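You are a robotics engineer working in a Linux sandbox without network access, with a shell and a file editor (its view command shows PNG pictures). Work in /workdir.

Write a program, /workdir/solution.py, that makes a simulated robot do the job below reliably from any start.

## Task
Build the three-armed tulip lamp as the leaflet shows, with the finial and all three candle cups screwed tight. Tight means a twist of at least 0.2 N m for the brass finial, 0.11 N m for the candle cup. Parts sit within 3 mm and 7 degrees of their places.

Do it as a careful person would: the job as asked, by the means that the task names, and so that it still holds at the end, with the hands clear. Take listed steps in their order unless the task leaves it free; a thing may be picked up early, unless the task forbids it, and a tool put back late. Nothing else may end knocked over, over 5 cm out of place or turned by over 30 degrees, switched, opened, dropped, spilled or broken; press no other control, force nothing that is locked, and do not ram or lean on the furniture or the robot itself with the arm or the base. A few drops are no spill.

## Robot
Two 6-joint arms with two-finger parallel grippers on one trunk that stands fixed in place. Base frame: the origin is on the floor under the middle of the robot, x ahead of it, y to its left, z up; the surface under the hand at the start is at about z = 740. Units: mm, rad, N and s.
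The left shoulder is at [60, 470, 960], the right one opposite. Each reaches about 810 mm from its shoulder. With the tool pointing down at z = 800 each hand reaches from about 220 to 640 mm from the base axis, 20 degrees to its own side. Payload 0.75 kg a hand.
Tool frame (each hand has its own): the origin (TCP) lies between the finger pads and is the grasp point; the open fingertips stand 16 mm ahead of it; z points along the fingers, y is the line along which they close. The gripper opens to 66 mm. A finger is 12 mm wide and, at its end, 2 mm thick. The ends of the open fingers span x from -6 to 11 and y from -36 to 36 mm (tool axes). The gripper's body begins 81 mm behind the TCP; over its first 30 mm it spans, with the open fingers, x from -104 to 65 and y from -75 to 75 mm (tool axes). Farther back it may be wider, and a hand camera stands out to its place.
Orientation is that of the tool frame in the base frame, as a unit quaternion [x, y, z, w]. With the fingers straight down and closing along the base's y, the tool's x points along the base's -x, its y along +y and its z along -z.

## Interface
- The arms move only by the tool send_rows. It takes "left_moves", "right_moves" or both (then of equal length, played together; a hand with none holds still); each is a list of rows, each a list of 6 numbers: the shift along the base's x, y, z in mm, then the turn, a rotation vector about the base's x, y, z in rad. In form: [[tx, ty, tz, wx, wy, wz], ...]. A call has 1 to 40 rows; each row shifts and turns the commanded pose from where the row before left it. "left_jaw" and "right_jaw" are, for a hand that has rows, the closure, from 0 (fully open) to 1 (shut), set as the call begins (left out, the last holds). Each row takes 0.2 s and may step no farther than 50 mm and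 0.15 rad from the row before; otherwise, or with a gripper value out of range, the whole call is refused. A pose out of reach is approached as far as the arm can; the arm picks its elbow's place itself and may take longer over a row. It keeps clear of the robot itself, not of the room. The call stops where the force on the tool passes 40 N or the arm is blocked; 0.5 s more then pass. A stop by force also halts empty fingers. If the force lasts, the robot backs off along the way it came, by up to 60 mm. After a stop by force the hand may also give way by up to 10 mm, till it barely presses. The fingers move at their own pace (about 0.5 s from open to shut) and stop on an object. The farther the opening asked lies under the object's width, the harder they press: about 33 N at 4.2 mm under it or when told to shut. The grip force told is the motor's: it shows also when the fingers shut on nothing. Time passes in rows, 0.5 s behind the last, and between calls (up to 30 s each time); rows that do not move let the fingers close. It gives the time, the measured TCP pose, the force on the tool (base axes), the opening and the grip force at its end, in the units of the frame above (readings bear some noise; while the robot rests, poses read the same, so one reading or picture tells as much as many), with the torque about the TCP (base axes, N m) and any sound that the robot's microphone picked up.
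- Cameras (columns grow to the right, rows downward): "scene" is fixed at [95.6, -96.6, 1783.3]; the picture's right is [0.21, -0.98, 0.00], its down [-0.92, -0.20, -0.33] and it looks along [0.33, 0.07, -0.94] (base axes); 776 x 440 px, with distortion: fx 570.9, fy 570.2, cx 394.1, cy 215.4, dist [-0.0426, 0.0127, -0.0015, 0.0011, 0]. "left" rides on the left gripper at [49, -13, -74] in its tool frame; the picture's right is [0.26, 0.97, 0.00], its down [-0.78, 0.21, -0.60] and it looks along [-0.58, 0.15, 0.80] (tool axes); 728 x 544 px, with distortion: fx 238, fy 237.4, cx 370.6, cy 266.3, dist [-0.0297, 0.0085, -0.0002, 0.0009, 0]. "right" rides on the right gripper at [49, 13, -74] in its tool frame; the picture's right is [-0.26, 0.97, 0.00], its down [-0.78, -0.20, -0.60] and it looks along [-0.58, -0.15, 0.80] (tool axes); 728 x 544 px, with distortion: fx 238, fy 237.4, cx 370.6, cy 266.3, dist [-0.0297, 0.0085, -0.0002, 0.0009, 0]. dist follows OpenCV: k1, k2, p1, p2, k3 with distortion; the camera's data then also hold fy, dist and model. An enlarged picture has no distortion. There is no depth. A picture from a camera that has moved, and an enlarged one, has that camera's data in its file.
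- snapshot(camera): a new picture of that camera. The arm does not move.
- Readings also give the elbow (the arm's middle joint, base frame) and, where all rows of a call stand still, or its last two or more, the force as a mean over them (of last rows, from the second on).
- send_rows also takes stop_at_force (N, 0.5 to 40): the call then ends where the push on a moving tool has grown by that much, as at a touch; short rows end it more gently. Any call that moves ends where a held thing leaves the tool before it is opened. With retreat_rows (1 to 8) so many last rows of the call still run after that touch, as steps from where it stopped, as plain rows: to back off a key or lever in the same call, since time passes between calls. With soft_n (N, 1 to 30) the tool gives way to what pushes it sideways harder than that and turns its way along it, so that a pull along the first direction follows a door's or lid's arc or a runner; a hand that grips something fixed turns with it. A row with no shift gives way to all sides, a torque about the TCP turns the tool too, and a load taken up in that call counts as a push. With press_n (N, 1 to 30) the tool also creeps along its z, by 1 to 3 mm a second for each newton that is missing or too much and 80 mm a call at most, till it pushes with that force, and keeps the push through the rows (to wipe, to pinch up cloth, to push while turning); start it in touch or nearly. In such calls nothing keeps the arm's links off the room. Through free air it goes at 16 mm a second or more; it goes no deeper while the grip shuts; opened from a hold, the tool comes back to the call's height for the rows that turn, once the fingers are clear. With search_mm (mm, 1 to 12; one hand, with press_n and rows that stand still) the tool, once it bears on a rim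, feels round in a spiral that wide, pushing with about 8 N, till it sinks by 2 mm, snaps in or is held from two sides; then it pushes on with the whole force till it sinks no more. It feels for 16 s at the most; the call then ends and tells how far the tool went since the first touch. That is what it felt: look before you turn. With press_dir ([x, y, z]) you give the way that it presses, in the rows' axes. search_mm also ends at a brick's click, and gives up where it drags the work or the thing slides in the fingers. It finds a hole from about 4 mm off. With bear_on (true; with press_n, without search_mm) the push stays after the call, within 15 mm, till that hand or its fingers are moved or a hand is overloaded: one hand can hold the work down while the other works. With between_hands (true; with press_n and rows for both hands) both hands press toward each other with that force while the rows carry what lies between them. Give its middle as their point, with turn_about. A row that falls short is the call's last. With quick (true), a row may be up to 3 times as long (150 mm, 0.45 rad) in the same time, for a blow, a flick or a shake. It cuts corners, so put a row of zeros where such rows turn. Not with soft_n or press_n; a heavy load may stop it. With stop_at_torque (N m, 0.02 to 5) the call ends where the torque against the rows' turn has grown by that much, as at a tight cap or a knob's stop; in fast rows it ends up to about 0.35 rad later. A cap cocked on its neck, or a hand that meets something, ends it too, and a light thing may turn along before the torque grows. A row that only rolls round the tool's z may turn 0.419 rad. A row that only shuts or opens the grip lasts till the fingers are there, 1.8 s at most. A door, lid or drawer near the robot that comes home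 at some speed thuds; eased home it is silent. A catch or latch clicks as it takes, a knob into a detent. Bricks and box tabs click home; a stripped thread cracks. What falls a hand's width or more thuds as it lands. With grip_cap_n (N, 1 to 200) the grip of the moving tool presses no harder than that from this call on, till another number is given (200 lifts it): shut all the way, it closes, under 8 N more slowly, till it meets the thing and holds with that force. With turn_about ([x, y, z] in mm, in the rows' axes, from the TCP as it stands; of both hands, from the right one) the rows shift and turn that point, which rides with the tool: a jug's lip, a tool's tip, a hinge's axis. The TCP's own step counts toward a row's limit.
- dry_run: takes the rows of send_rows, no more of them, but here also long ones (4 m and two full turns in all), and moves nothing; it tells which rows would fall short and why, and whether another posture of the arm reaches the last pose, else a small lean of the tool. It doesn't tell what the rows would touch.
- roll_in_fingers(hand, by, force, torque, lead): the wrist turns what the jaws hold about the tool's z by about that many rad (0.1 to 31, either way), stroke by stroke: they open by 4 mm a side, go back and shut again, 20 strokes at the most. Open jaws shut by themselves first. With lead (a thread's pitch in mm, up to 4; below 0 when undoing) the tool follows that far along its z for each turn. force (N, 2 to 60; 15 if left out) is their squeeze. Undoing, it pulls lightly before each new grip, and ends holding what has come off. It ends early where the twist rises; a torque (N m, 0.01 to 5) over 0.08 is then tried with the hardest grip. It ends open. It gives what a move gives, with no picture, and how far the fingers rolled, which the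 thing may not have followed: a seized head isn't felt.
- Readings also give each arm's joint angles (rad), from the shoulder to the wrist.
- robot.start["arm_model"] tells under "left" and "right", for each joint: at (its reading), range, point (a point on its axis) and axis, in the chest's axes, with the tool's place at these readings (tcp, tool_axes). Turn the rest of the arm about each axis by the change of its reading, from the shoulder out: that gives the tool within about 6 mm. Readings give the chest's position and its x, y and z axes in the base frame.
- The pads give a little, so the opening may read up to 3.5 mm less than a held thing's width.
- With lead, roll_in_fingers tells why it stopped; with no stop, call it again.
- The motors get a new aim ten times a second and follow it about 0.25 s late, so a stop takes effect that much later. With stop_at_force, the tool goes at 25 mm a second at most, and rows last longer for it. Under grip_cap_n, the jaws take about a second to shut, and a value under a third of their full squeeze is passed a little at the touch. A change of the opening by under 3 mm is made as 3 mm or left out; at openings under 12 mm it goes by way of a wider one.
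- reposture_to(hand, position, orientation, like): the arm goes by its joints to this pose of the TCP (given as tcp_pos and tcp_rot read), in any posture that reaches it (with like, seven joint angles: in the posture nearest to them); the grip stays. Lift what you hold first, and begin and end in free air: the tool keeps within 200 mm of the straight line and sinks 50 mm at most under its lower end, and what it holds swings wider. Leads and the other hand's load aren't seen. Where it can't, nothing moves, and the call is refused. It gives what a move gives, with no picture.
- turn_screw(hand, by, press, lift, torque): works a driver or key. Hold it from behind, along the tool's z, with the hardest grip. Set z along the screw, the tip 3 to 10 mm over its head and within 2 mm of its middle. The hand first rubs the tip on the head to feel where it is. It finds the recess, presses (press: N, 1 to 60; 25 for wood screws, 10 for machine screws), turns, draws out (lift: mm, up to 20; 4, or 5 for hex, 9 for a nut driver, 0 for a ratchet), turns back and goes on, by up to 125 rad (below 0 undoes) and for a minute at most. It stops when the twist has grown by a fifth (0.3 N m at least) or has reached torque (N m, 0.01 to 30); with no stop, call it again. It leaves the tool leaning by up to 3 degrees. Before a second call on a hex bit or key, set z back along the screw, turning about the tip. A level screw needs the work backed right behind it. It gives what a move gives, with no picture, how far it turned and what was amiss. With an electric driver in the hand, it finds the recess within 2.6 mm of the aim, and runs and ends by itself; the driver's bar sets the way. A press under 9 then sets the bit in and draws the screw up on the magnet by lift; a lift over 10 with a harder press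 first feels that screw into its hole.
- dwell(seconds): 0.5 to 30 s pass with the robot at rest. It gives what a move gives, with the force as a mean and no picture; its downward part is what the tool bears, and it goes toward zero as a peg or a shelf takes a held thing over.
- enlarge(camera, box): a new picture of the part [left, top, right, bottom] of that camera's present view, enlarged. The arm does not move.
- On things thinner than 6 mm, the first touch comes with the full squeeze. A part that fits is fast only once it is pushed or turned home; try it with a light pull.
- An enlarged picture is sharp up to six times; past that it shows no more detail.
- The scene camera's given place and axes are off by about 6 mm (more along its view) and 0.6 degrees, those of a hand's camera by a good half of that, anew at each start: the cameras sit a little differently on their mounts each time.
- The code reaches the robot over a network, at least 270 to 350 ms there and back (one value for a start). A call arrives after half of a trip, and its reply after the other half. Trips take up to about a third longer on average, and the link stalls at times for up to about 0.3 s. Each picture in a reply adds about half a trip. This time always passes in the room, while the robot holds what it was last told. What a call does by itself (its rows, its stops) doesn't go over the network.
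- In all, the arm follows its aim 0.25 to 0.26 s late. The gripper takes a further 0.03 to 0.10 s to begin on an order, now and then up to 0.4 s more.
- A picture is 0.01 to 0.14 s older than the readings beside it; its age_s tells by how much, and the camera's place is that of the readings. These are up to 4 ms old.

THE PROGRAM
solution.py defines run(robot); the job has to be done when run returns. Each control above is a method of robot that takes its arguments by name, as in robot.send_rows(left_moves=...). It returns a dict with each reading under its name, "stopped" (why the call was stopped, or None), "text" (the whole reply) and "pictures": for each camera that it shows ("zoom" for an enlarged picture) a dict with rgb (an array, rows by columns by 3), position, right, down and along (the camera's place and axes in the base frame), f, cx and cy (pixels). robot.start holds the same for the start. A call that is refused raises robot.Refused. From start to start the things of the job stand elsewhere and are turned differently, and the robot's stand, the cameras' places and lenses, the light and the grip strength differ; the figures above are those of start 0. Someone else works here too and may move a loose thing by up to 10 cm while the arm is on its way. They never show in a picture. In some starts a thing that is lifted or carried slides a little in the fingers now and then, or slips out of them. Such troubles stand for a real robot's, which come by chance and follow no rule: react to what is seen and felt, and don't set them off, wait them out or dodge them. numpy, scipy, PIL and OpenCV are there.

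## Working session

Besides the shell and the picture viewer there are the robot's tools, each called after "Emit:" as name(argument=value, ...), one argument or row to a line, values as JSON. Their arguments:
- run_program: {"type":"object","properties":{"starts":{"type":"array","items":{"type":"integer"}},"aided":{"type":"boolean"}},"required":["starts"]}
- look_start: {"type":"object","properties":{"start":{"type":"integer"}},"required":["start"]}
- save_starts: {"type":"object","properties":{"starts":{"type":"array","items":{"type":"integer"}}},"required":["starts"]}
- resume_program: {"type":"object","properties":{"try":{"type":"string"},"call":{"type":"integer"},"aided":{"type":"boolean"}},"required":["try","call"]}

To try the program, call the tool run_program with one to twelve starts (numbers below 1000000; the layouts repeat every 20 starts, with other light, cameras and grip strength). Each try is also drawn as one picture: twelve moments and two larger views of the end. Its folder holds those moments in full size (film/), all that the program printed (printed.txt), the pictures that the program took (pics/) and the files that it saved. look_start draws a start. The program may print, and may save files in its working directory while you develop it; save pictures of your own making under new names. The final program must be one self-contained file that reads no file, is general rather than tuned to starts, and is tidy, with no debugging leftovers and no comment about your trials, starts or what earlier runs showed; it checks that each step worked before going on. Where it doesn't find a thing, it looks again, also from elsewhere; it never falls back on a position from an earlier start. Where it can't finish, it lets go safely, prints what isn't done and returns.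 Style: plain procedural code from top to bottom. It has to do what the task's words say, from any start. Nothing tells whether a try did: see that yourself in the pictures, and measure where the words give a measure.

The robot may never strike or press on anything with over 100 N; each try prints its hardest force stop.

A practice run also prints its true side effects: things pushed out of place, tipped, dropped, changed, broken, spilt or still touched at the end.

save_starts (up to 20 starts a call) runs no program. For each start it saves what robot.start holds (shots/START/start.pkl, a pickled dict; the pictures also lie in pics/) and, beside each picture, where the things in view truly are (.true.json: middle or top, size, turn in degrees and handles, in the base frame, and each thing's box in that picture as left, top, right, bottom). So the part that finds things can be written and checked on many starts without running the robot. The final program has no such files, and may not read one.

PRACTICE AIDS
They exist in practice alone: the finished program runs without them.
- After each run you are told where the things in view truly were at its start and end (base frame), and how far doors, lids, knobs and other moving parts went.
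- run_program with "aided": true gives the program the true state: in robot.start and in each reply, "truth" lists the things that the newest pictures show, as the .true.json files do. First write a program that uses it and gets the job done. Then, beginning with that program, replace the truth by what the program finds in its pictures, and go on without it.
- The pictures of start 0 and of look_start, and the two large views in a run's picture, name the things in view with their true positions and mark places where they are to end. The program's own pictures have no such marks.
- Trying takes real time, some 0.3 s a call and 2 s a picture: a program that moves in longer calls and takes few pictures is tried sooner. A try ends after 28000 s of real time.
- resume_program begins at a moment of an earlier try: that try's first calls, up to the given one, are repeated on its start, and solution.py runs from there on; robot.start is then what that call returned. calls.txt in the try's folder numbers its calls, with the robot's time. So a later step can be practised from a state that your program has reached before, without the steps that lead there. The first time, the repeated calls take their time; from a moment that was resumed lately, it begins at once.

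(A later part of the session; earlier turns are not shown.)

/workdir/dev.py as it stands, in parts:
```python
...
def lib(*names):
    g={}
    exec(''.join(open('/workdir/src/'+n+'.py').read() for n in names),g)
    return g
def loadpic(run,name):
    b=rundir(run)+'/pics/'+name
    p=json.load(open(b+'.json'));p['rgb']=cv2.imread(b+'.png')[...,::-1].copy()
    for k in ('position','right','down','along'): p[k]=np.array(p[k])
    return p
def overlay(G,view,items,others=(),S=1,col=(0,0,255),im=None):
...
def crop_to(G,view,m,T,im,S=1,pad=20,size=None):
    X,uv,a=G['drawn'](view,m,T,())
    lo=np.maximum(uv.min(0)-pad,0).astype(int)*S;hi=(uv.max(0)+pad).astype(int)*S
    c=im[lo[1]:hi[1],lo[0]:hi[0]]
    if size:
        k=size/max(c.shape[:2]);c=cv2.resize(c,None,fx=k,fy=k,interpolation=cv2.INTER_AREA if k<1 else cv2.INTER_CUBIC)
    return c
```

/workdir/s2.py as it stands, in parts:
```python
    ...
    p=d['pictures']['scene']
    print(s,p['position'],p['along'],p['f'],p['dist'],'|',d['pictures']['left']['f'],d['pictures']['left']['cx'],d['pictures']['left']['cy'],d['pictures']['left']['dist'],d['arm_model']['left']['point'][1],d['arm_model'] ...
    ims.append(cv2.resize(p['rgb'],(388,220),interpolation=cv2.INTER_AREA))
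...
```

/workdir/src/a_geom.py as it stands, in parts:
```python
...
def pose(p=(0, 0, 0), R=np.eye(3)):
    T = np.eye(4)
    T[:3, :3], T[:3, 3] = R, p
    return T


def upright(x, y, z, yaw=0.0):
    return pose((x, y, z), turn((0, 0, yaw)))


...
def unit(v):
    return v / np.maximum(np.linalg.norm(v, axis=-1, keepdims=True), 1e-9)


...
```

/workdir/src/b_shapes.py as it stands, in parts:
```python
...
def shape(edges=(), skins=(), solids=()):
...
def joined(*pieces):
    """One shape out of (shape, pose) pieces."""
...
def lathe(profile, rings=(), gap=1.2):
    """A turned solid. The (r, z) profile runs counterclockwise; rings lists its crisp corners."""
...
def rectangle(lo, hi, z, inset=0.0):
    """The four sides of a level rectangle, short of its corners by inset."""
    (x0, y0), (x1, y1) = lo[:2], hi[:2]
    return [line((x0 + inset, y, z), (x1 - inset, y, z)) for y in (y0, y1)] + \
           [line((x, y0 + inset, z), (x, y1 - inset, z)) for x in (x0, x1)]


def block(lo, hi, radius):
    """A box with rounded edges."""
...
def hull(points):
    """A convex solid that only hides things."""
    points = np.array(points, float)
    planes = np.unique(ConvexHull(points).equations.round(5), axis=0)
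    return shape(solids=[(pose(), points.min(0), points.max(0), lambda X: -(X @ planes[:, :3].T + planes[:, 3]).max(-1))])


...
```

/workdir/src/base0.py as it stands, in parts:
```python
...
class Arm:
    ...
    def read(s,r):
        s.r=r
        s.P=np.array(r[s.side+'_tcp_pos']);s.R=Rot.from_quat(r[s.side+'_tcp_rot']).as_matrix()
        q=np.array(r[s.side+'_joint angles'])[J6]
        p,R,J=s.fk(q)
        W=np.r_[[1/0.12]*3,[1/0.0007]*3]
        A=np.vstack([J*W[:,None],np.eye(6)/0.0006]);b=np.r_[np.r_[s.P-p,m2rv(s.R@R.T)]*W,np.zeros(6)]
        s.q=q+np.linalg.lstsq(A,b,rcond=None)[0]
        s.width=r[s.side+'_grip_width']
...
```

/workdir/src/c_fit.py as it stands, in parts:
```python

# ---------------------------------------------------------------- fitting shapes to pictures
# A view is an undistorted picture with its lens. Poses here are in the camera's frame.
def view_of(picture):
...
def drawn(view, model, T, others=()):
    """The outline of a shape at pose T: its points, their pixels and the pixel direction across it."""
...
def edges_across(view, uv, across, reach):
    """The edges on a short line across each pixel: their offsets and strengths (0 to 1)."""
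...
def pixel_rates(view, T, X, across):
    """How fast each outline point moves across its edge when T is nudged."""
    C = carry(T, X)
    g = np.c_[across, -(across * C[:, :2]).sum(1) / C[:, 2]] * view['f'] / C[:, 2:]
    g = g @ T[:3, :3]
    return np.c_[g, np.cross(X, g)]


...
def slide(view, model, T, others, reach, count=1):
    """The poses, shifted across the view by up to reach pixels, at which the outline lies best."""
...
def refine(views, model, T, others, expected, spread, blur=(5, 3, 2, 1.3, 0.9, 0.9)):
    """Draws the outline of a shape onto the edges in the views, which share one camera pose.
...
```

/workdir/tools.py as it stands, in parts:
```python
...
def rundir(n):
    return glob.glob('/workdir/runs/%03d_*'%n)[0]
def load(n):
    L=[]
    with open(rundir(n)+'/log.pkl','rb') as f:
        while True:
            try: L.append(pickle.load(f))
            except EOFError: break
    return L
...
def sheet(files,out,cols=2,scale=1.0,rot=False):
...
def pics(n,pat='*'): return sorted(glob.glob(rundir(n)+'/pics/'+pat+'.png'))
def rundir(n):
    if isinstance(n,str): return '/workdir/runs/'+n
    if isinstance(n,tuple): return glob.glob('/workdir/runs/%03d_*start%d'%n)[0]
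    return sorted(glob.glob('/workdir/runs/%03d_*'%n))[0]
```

View /workdir/start0/pics/000_scene.png

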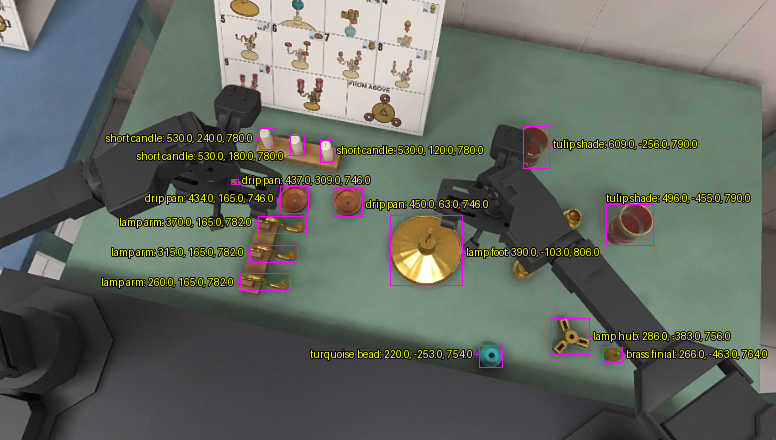

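View /workdir/v/leaf.png

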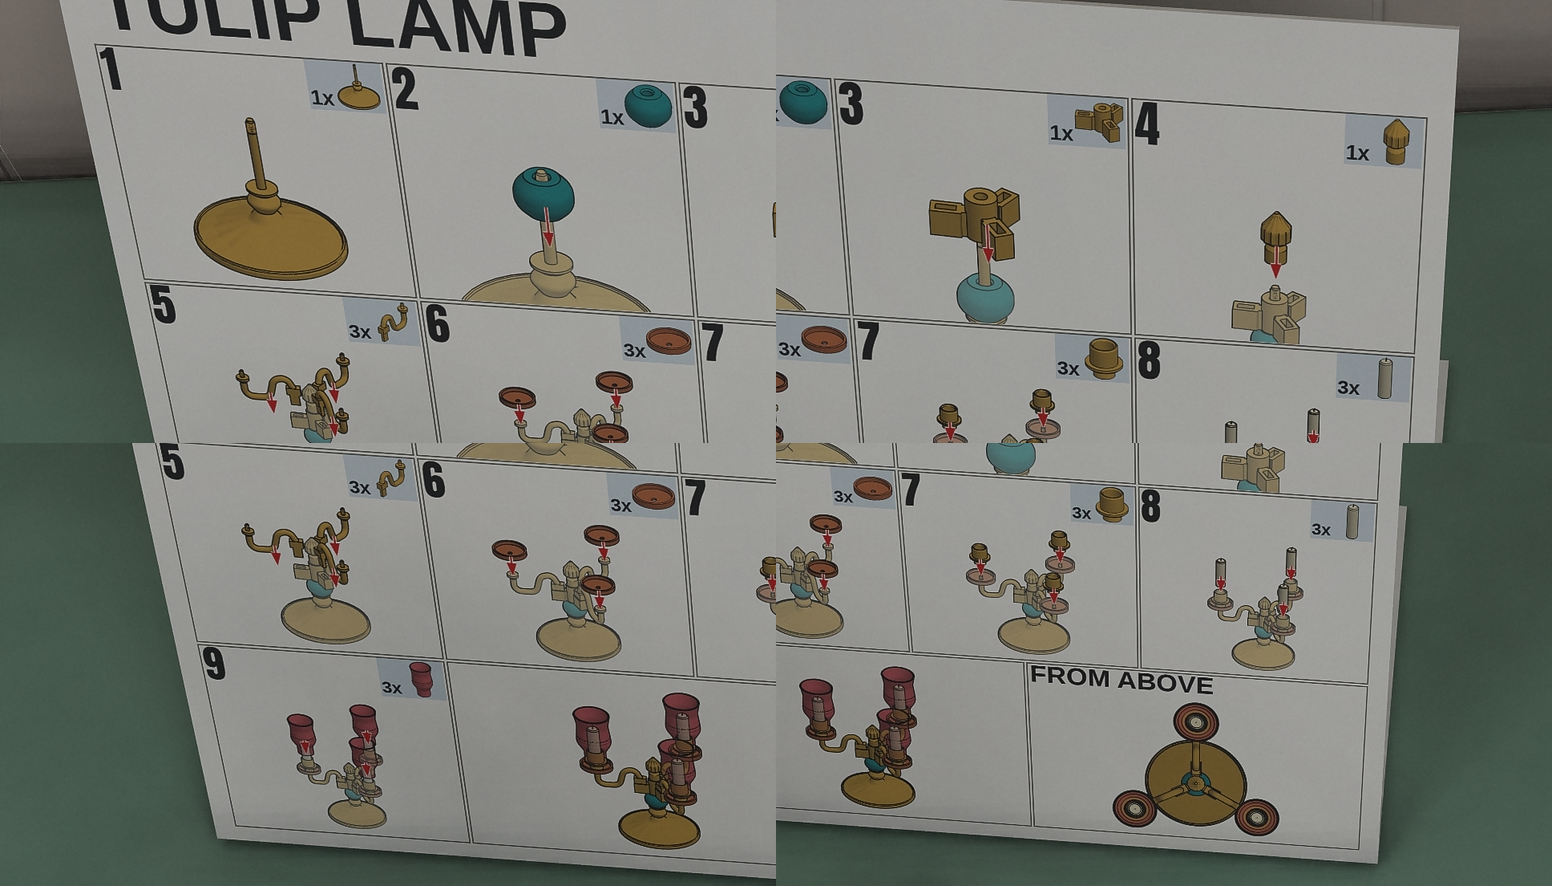

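```bash
cd /workdir && cat shots/0/pics/000_scene.true.json 2>/dev/null | head -c 3500; ls shots/0 shots/0/pics runs/008_start17 | head -40; cat start0/pics/000_right.json
```

```text
{"time_s": 0.0, "things": [{"name": "lamp foot", "centre": [390.0, -103.0, 806.0], "size": [136.0, 136.0, 132.0], "yaw": -58.0, "tilt": 0, "foot_top_z": [740.0, 872.0], "box": [390, 215, 462, 285]}, {"name": "turquoise bead", "centre": [220.0, -253.0, 754.0], "size": [38.0, 38.0, 28.0], "yaw": -97.0, "tilt": 0, "foot_top_z": [740.0, 768.0], "box": [479, 345, 502, 367]}, {"name": "lamp hub", "centre": [286.0, -383.0, 756.0], "size": [67.0, 58.0, 32.0], "yaw": -64.0, "tilt": 0, "foot_top_z": [740.0, 772.0], "box": [551, 318, 589, 354]}, {"name": "lamp arm", "centre": [260.0, 165.0, 782.0], "size": [90.0, 18.0, 53.0], "yaw": -90.0, "tilt": 1, "foot_top_z": [756.0, 809.0], "box": [240, 273, 289, 290]}, {"name": "drip pan", "centre": [450.0, 63.0, 746.0], "size": [54.0, 54.0, 12.0], "yaw": -98.0, "tilt": 0, "foot_top_z": [740.0, 752.0], "box": [333, 188, 362, 216]}, {"name": "short candle", "centre": [530.0, 240.0, 780.0], "size": [20.0, 20.0, 70.0], "yaw": -90.0, "tilt": 0, "foot_top_z": [745.0, 815.0], "box": [259, 128, 275, 149]}, {"name": "tulip shade", "centre": [609.0, -256.0, 790.0], "size": [59.0, 59.0, 100.0], "yaw": -112.0, "tilt": 0, "foot_top_z": [740.0, 840.0], "box": [523, 126, 549, 168]}, {"name": "lamp arm", "centre": [315.0, 165.0, 782.0], "size": [90.0, 18.0, 53.0], "yaw": -90.0, "tilt": 1, "foot_top_z": [756.0, 809.0], "box": [250, 245, 297, 262]}, {"name": "drip pan", "centre": [434.0, 165.0, 746.0], "size": [54.0, 54.0, 12.0], "yaw": -91.0, "tilt": 0, "foot_top_z": [740.0, 752.0], "box": [280, 186, 308, 213]}, {"name": "short candle", "centre": [530.0, 180.0, 780.0], "size":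 [20.0, 20.0, 70.0], "yaw": -90.0, "tilt": 0, "foot_top_z": [745.0, 815.0], "box": [290, 135, 304, 155]}, {"name": "tulip shade", "centre": [484.0, -261.0, 790.0], "size": [59.0, 59.0, 100.0], "yaw": -59.0, "tilt": 0, "foot_top_z": [740.0, 840.0]}, {"name": "lamp arm", "centre": [370.0, 165.0, 782.0], "size": [90.0, 18.0, 53.0], "yaw": -90.0, "tilt": 1, "foot_top_z": [756.0, 809.0], "box": [258, 216, 306, 233]}, {"name": "drip pan", "centre": [437.0, 309.0, 746.0], "size": [54.0, 54.0, 12.0], "yaw": -114.0, "tilt": 0, "foot_top_z": [740.0, 752.0], "box": [231, 179, 238, 184]}, {"name": "short candle", "centre": [530.0, 120.0, 780.0], "size": [20.0, 20.0, 70.0], "yaw": -90.0, "tilt": 0, "foot_top_z": [745.0, 815.0], "box": [320, 140, 333, 162]}, {"name": "tulip shade", "centre": [496.0, -455.0, 790.0], "size": [59.0, 59.0, 100.0], "yaw": -88.0, "tilt": 0, "foot_top_z": [740.0, 840.0], "box": [606, 204, 653, 245]}, {"name": "brass finial", "centre": [266.0, -463.0, 764.0], "size": [25.0, 25.0, 48.0], "yaw": -77.0, "tilt": 0, "foot_top_z": [740.0, 788.0], "box": [603, 347, 622, 362]}]}runs/008_start17:
calls.txt
film
film.png
log.pkl
pics
printed.txt
solution.py

shots/0:
pics
start.pkl

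shots/0/pics:
000_left.json
000_left.png
000_left.true.json
000_right.json
000_right.png
000_right.true.json
000_scene.json
000_scene.png
000_scene.true.json
{"position": [327.2, -170.5, 1052.5], "right": [0.2527, 0.9675, -0.0079], "down": [0.7816, -0.1995, 0.591], "along": [0.5702, -0.1555, -0.8066], "f": 238.0, "cx": 370.6, "cy": 266.3, "fy": 237.4, "dist": [-0.0297, 0.0085, -0.0002, 0.0009, 0], "model": "radial", "age_s": 0.046}
```

```bash
cd /workdir && python3 -c "
from tools import *
d=rundir(8)+'/pics/'
sheet([d+n+'_zoom.png' for n in ['026','030','068','077']],'v/a.png',2,1,True)
sheet([d+n+'_zoom.png' for n in ['114','152','258','294']],'v/b.png',2,1,True)
"
```

```text
(no output)
```

View /workdir/v/a.png

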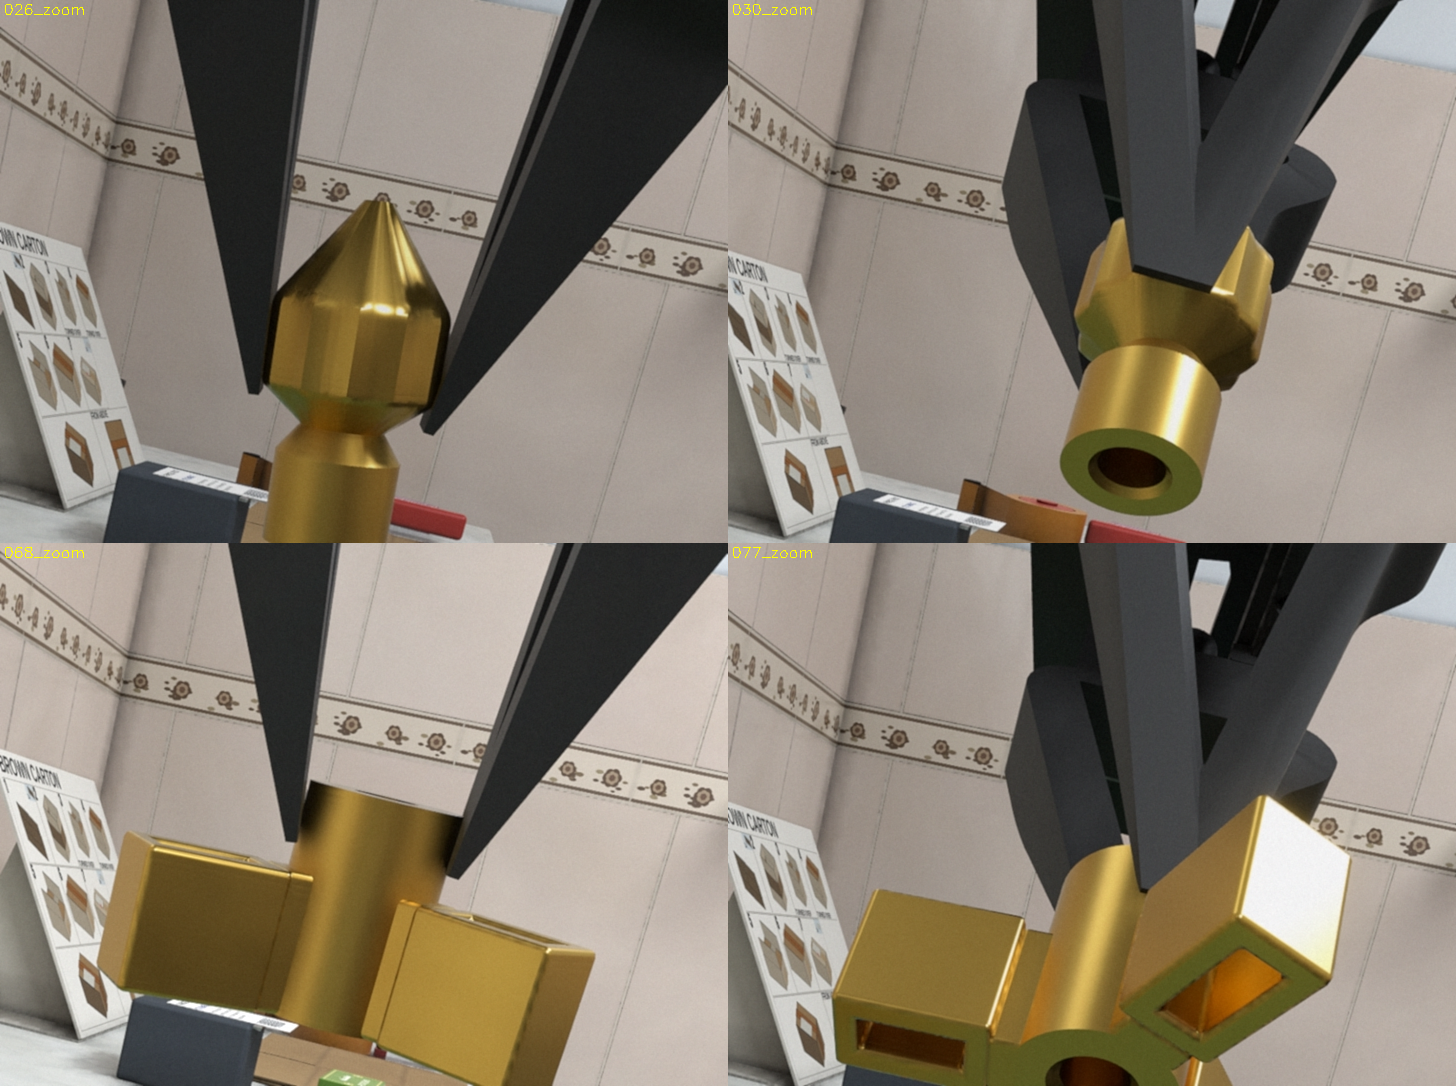

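View /workdir/v/b.png

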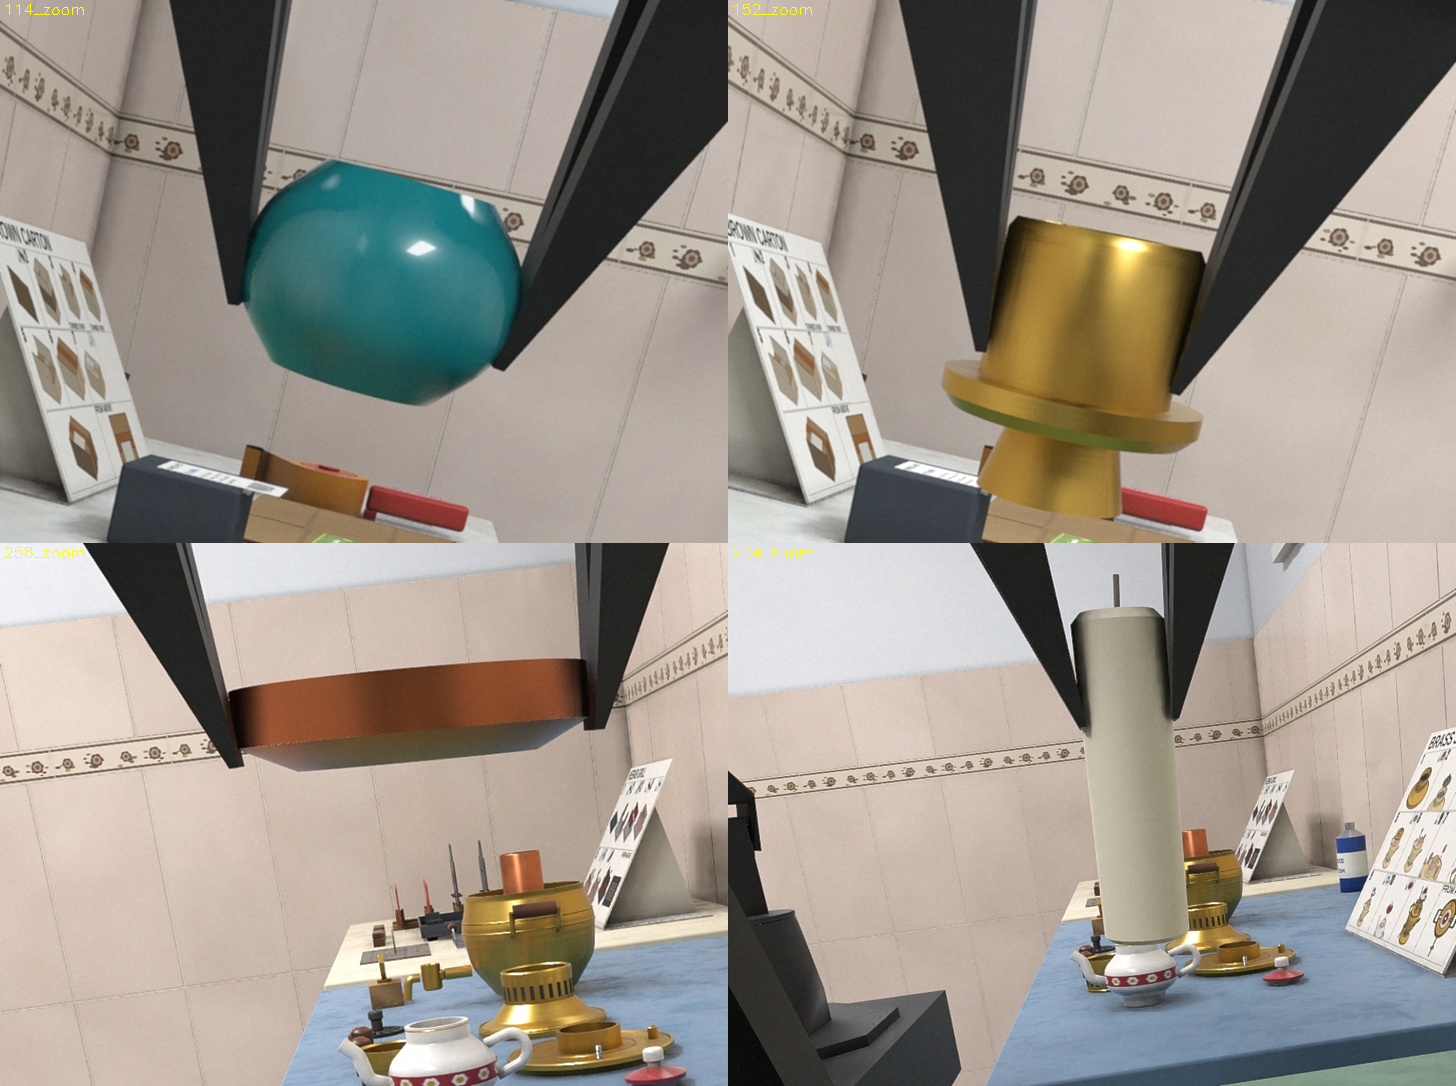

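```bash
cd /workdir && python3 -c "
from tools import *
d=rundir(8)+'/pics/';e=rundir(5)+'/pics/'
sheet([d+'329_zoom.png',e+'067_zoom.png',e+'093_zoom.png',e+'058_zoom.png'],'v/a.png',2,1,True)
sheet([e+n+'_zoom.png' for n in ['009','019','038','076']],'v/b.png',2,1,True)
"
```

```text
(no output)
```

View /workdir/v/a.png

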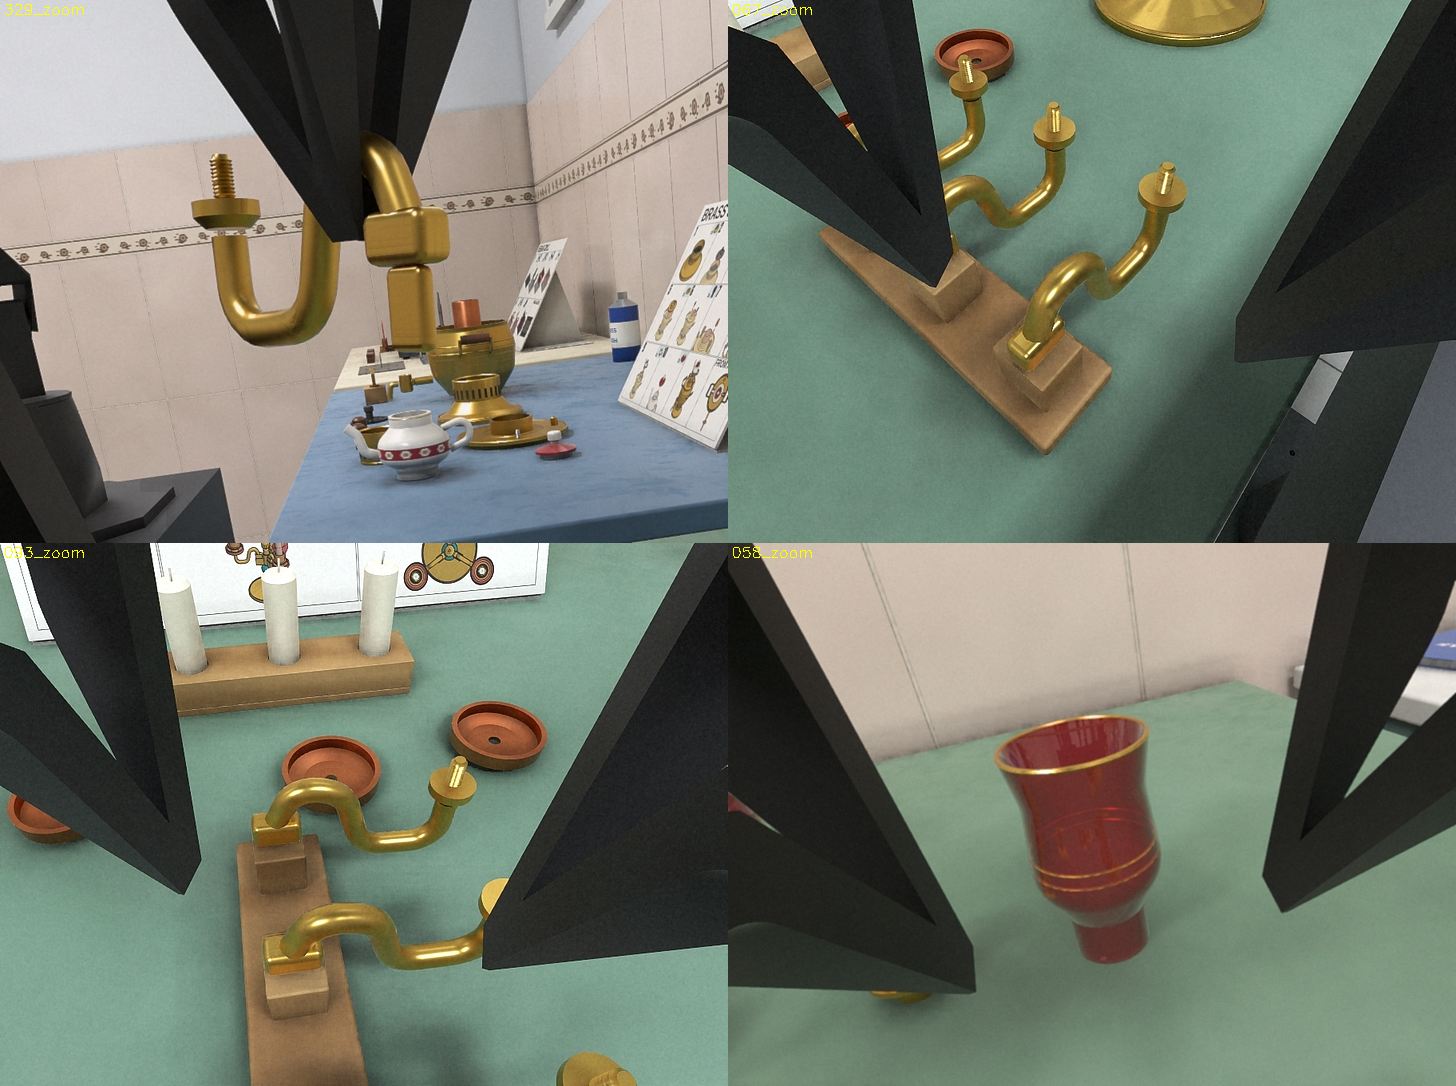

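View /workdir/v/b.png

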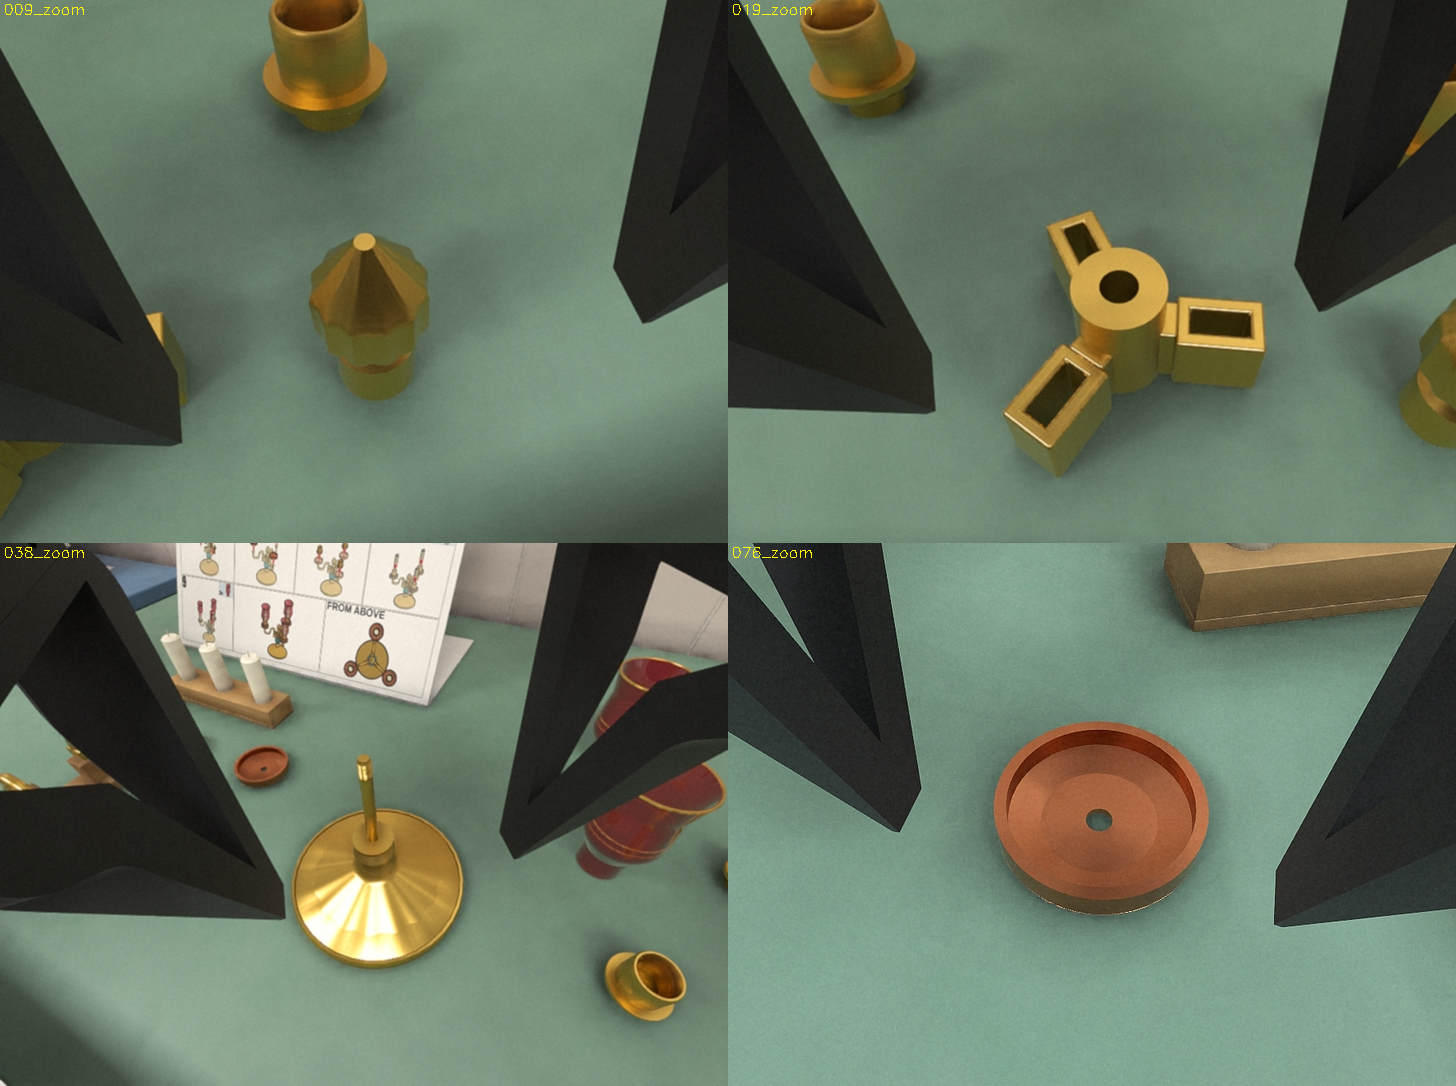

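```bash
cd /workdir && cat > models.py <<'EOF'
# parametric development models
from dev import *
G=lib('a_geom','b_shapes','c_fit')
globals().update({k:v for k,v in G.items() if not k.startswith('__')})
def arc(cr,cz,R,a0,a1,n):
    a=np.radians(np.linspace(a0,a1,n));return [(cr+R*np.cos(t),cz+R*np.sin(t)) for t in a]
def m_bead(p):
    prof=[(p['bore'],p['ch']),(p['chr'],0),(p['flat'],0)]
    zs=np.linspace(0,28,15)[1:-1]
    t=(zs-14)/14
    prof+=[(19-(19-p['flat'])*(p['k']*x**2+(1-p['k'])*x**4),z) for x,z in zip(t,zs)]
    prof+=[(p['flat'],28),(p['chr'],28),(p['bore'],28-p['ch']),(p['bore'],p['ch'])]
    n=len(prof)
    return lathe(prof,rings=(n-2,))
P_bead=dict(bore=4.5,ch=1.7,chr=6.2,flat=12,k=0.85)
def m_hub(p):
    body=lathe([(p['bore'],0),(p['r'],0),(p['r'],32),(p['bore'],32),(p['bore'],0)],rings=(1,2,3))
    lo,hi=(p['x0'],-p['w'],0),(p['x1'],p['w'],p['h'])
    box=block(lo,hi,p['rad'])
    slot=shape(rectangle((p['s0'],-p['sw']),(p['s1'],p['sw']),p['h'],0.8)+rectangle(lo,hi,p['h']-0.3,1.2))
    web=hull([(x,y,z) for x in (9,p['x0']) for y in (-5,5) for z in (0,p['h']-0.5)])
    one=joined((box,pose()),(slot,pose()),(web,pose()))
    return joined((body,pose()),*[(one,upright(0,0,0,k*2*np.pi/3)) for k in range(3)])
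P_hub=dict(bore=4.5,r=11,x0=14.5,x1=37.5,w=7.2,h=22,rad=0.8,s0=18.5,s1=33.5,sw=3.5)
def m_finial(p):
    return lathe([(0,0),(p['r0'],0),(p['r0'],p['z1']),(p['rn'],p['zn']),(p['rb'],p['z2']),(p['rb'],p['z3']),(p['rt'],48),(0,48)],rings=(1,2,6))
P_finial=dict(r0=8.7,z1=11.5,rn=5.6,zn=15.5,rb=12.2,z2=20,z3=32,rt=2.1)
def m_cup(p):
    H=p['H']
    return lathe([(0,0),(p['r0'],0),(p['r1'],p['z1']),(p['rf'],p['z2']),(p['rf'],p['z3']),(p['ro'],p['z3']),(p['ro'],H-p['c']),(p['rt'],H),(p['ri2'],H),(p['ri'],H-1),(p['ri'],p['z3']),(0,p['z3'])],rings=(1,3,4,5,7,8))
P_cup=dict(H=37,r0=10.2,r1=8,z1=9.5,rf=19,z2=11.5,z3=15,ro=13.6,c=2,rt=12.8,ri2=11.5,ri=10.6)
def m_pan(p):
    return lathe([(p['hole'],0),(p['r0'],0),(27,p['z1']),(27,12),(p['ri'],12),(p['ri'],p['z2']),(p['r3'],p['z3']),(p['hole'],p['z3']),(p['hole'],0)],rings=(1,2,3,4,5,7))
P_pan=dict(hole=3.5,r0=16,z1=4,ri=24,z2=6.5,r3=15,z3=3)
def m_candle(p):
    return lathe([(0,0),(p['r0'],0),(10,p['z0']),(10,70-p['c']),(p['rt'],70),(0,70)],rings=(3,))
P_candle=dict(r0=8.5,z0=1.5,c=2,rt=8.5)
def fitdims(make,P,free,shots,iters=5,prior=2.0,spread=(30,30,30,.2,.2,.2),verbose=True):
    """shots: list of dict(view,pose,others)"""
    P=dict(P);P0=dict(P)
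    from scipy.spatial import cKDTree
    for it in range(iters):
        m=make(P);ms=[make({**P,k:P[k]+0.05}) for k in free]
        sigma=max(1.0,4*0.65**it)
        A=np.eye(len(free))/prior**2;b=np.array([(P0[k]-P[k]) for k in free])/prior**2;sh=[]
        for s in shots:
            v=s['view'];oth=s.get('others',())
            r=refine([v],m,s['pose'],oth,s['pose'],spread,blur=(sigma*1.5,sigma,sigma));s['pose']=T=r['pose'];sh.append(r['share'])
            X,uv,ac=drawn(v,m,T,oth);J=pixel_rates(v,T,X,ac)
            D=[]
            for m2 in ms:
                X2,uv2,ac2=drawn(v,m2,T,oth)
                d,j=cKDTree(np.c_[X2,abs(ac2)*2]).query(np.c_[X,abs(ac)*2])
                e=((uv2[j]-uv)*unit(ac+ac2[j]*np.sign((ac*ac2[j]).sum(1))[:,None])).sum(1)/0.05
                lim=2.5*v['f']/T[2,3]
                D.append(np.where((d<1.0)&(abs(e)<lim),e,0))
            D=np.array(D).T
            o,st=edges_across(v,uv,ac,int(2.5*sigma+1));w=st*np.exp(-0.5*(o/sigma)**2);tot=w.sum(1)
            wt=tot/(tot+0.25)/(2*sigma)**2;aim=(w*o).sum(1)/np.maximum(tot,1e-9)
            Hpp=(J.T*wt)@J+np.diag(1/np.square(spread));Hpd=(J.T*wt)@D
            K=np.linalg.solve(Hpp,Hpd)
            A+=(D.T*wt)@D-Hpd.T@K;b+=(D.T*wt)@aim-K.T@((J.T*wt)@aim)
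        d=np.linalg.solve(A,b)
        for k,x in zip(free,d): P[k]+=float(np.clip(x,-1,1))
    if verbose:
        sd=np.sqrt(np.diag(np.linalg.inv(A)))
        print(' '.join('%s=%.2f(%.2f)'%(k,P[k],e) for k,e in zip(free,sd)));print('share',np.round(sh,2))
    return {k:round(v,2) for k,v in P.items()}
def show(m,shots,fn,size=480,cols=3,S=2):
    ims=[]
    for s in shots:
        im=overlay(G,s['view'],[(m,s['pose'])],s.get('others',()),S=S)
        ims.append(crop_to(G,s['view'],m,s['pose'],im,S=S,size=size))
    sheet(ims,fn,cols,1,True)
def start_shot(run,name,m,W,reach=120,spread=(15,15,15,.08,.08,.08),others=()):
    v=view_of(loadpic(run,name));T=inv(v['told'])@W
    best=None
    for T1 in slide(v,m,T,others,reach,3):
        r=refine([v],m,T1,others,T1,spread,blur=(12,8,6,5,3,2,2))
        if best is None or r['share']>best['share']: best=r
    return dict(view=v,pose=best['pose'],others=others,name=name)
def piclog(run):
    """picture name -> last arm reading"""
    L=load(run);out={};k=0;last=None
    files=[os.path.basename(f)[:-4] for f in pics(run)]
    js={f:json.load(open(rundir(run)+'/pics/'+f+'.json')) for f in files}
    for n,name,kw,r in L:
        if name=='note': continue
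        if 'left_tcp_pos' in r: last=r
        for c,p in r.get('pictures',{}).items():
            for f in files:
                if f not in out and f.endswith(c) and np.allclose(js[f]['position'],p['position']) and abs(js[f]['cx']-p['cx'])<1e-6 and abs(js[f]['f']-p['f'])<1e-6:
                    out[f]=last;break
    return out
def tcp(r,side): return pose(r[side+'_tcp_pos'],Rot.from_quat(r[side+'_tcp_rot']).as_matrix())
EOF
cat > t1.py <<'EOF'
from models import *
import time
R8=piclog(8)
t=time.time();m=m_bead(P_bead);print(time.time()-t)
flip=pose((0,0,0),np.diag([-1.,1,-1]))
def held(name,side,dz,yaw=0): return tcp(R8[name],side)@flip@upright(0,0,-dz,yaw)
t=time.time()
shots=[start_shot(8,n,m,held(n,'right',22)) for n in ['114_zoom','117_zoom','110_zoom']]+[start_shot(5,'028_zoom',m,upright(220,-253,740))]
print(time.time()-t)
P=fitdims(m_bead,P_bead,['bore','flat','k'],shots);print(P)
show(m_bead(P),shots,'v/a.png',cols=2,size=600)
EOF
python3 t1.py
```

```text
0.004762411117553711
1.367882490158081
bore=4.31(0.07) flat=11.25(0.12) k=0.80(0.03)
share [0.63 0.67 0.78 0.81]
{'bore': 4.31, 'ch': 1.7, 'chr': 6.2, 'flat': 11.25, 'k': 0.8}
```

View /workdir/v/a.png

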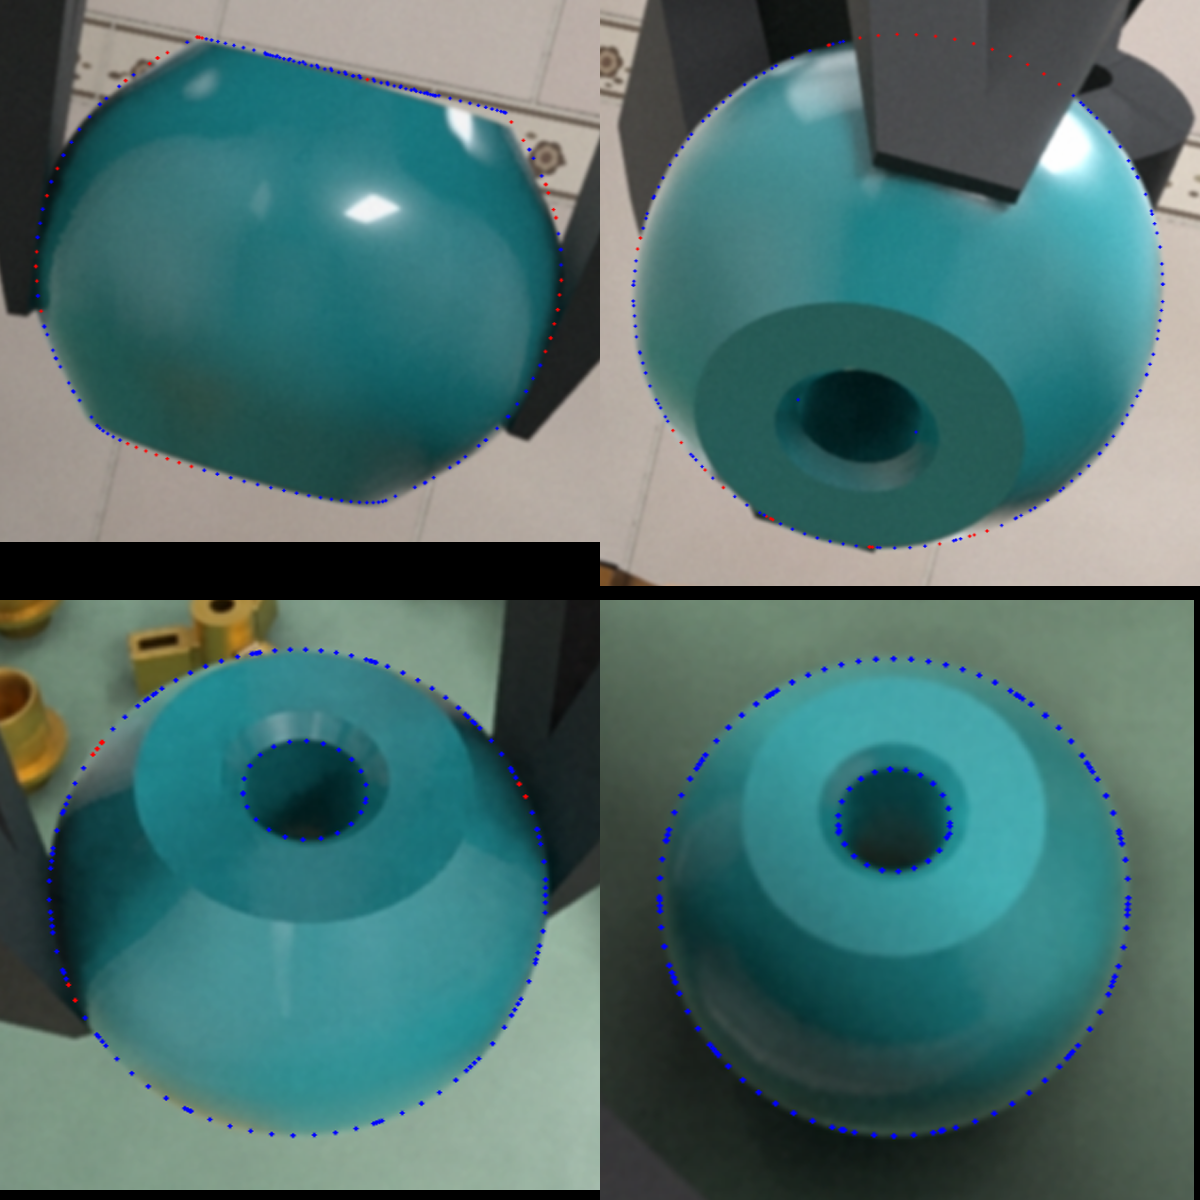

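```bash
cd /workdir && python3 - <<'EOF'
import re
s=open('models.py').read()
a=s.index('def m_bead');b=s.index('def m_hub')
s=s[:a]+'''def m_bead(p):
    half=[(p['bore'],p['ch']),(p['chr'],0),(p['flat'],0),(p['r1'],3),(p['r2'],6),(p['r3'],9),(p['r4'],12)]
    prof=half+[(19,14)]+[(r,28-z) for r,z in half[::-1]]+half[:1]
    return lathe(prof,rings=(0,1,2,12,13,14))
P_bead=dict(bore=4.4,ch=1.7,chr=6.0,flat=11.8,r1=14.5,r2=16.7,r3=18,r4=18.8)
'''+s[b:]
open('models.py','w').write(s)
EOF
cat > t1.py <<'EOF'
from models import *
R8=piclog(8)
flip=pose((0,0,0),np.diag([-1.,1,-1]))
def held(name,side,dz,yaw=0): return tcp(R8[name],side)@flip@upright(0,0,-dz,yaw)
allims=[]
def job(make,P,free,shots,iters=7):
    P=fitdims(make,P,free,shots,iters);print(P)
    m=make(P)
    for s in shots:
        im=overlay(G,s['view'],[(m,s['pose'])],s.get('others',()),S=2)
        allims.append(crop_to(G,s['view'],m,s['pose'],im,S=2,size=380))
    return P
if __name__=='__main__':
    m=m_bead(P_bead)
    job(m_bead,P_bead,list(P_bead),[start_shot(8,n,m,held(n,'right',22)) for n in ['114_zoom','117_zoom','110_zoom']]+[start_shot(5,'028_zoom',m,upright(220,-253,740))])
    m=m_finial(P_finial)
    job(m_finial,P_finial,list(P_finial),[start_shot(8,n,m,held(n,'right',33)) for n in ['026_zoom','030_zoom','022_zoom']]+[start_shot(5,'009_zoom',m,upright(266,-463,740))])
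    m=m_cup(P_cup)
    job(m_cup,P_cup,[k for k in P_cup if k!='rf'],[start_shot(8,n,m,held(n,'right',34)) for n in ['152_zoom','156_zoom','149_zoom']]+[start_shot(8,'141_zoom',m,held('141_zoom','right',34))])
    m=m_pan(P_pan)
    job(m_pan,P_pan,list(P_pan),[start_shot(8,n,m,held(n,'left',17)) for n in ['258_zoom','262_zoom','255_zoom']]+[start_shot(5,'076_zoom',m,upright(450,63,740))])
    sheet(allims,'v/a.png',4,1,True)
EOF
python3 t1.py
```

```text
bore=4.31(0.05) ch=1.53(0.10) chr=5.73(0.05) flat=11.63(0.05) r1=14.13(0.14) r2=16.85(0.07) r3=18.31(0.06) r4=18.92(0.06)
share [0.71 0.74 0.79 0.8 ]
{'bore': 4.31, 'ch': 1.53, 'chr': 5.73, 'flat': 11.63, 'r1': 14.13, 'r2': 16.85, 'r3': 18.31, 'r4': 18.92}
r0=8.98(0.06) z1=13.02(0.10) rn=5.88(0.16) zn=16.89(0.19) rb=12.38(0.06) z2=22.36(0.15) z3=33.44(0.14) rt=2.05(0.07)
share [0.71 0.67 0.71 0.61]
{'r0': 8.98, 'z1': 13.02, 'rn': 5.88, 'zn': 16.89, 'rb': 12.38, 'z2': 22.36, 'z3': 33.44, 'rt': 2.05}
H=38.16(0.14) r0=11.06(0.05) r1=8.54(0.12) z1=8.98(0.19) z2=12.98(0.07) z3=16.06(0.08) ro=14.00(0.04) c=1.91(0.18) rt=13.02(0.06) ri2=11.90(0.07) ri=10.79(0.08)
share [0.73 0.77 0.75 0.81]
{'H': 38.16, 'r0': 11.06, 'r1': 8.54, 'z1': 8.98, 'rf': 19, 'z2': 12.98, 'z3': 16.06, 'ro': 14.0, 'c': 1.91, 'rt': 13.02, 'ri2': 11.9, 'ri': 10.79}Traceback (most recent call last):
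  File "/workdir/t1.py", line 21, in <module>
    job(m_pan,P_pan,list(P_pan),[start_shot(8,n,m,held(n,'left',17)) for n in ['258_zoom','262_zoom','255_zoom']]+[start_shot(5,'076_zoom',m,upright(450,63,740))])
    ~~~^^^^^^^^^^^^^^^^^^^^^^^^^^^^^^^^^^^^^^^^^^^^^^^^^^^^^^^^^^^^^^^^^^^^^^^^^^^^^^^^^^^^^^^^^^^^^^^^^^^^^^^^^^^^^^^^^^^^^^^^^^^^^^^^^^^^^^^^^^^^^^^^^^^^^^^^^^^^
  File "/workdir/t1.py", line 7, in job
    P=fitdims(make,P,free,shots,iters);print(P)
  File "/workdir/models.py", line 54, in fitdims
    o,st=edges_across(v,uv,ac,int(2.5*sigma+1));w=st*np.exp(-0.5*(o/sigma)**2);tot=w.sum(1)
         ~~~~~~~~~~~~^^^^^^^^^^^^^^^^^^^^^^^^^^
  File "<string>", line 277, in edges_across
cv2.error: OpenCV(4.12.0) /io/opencv/modules/imgproc/src/imgwarp.cpp:1703: error: (-215:Assertion failed) !_map1.empty() in function 'remap'
```

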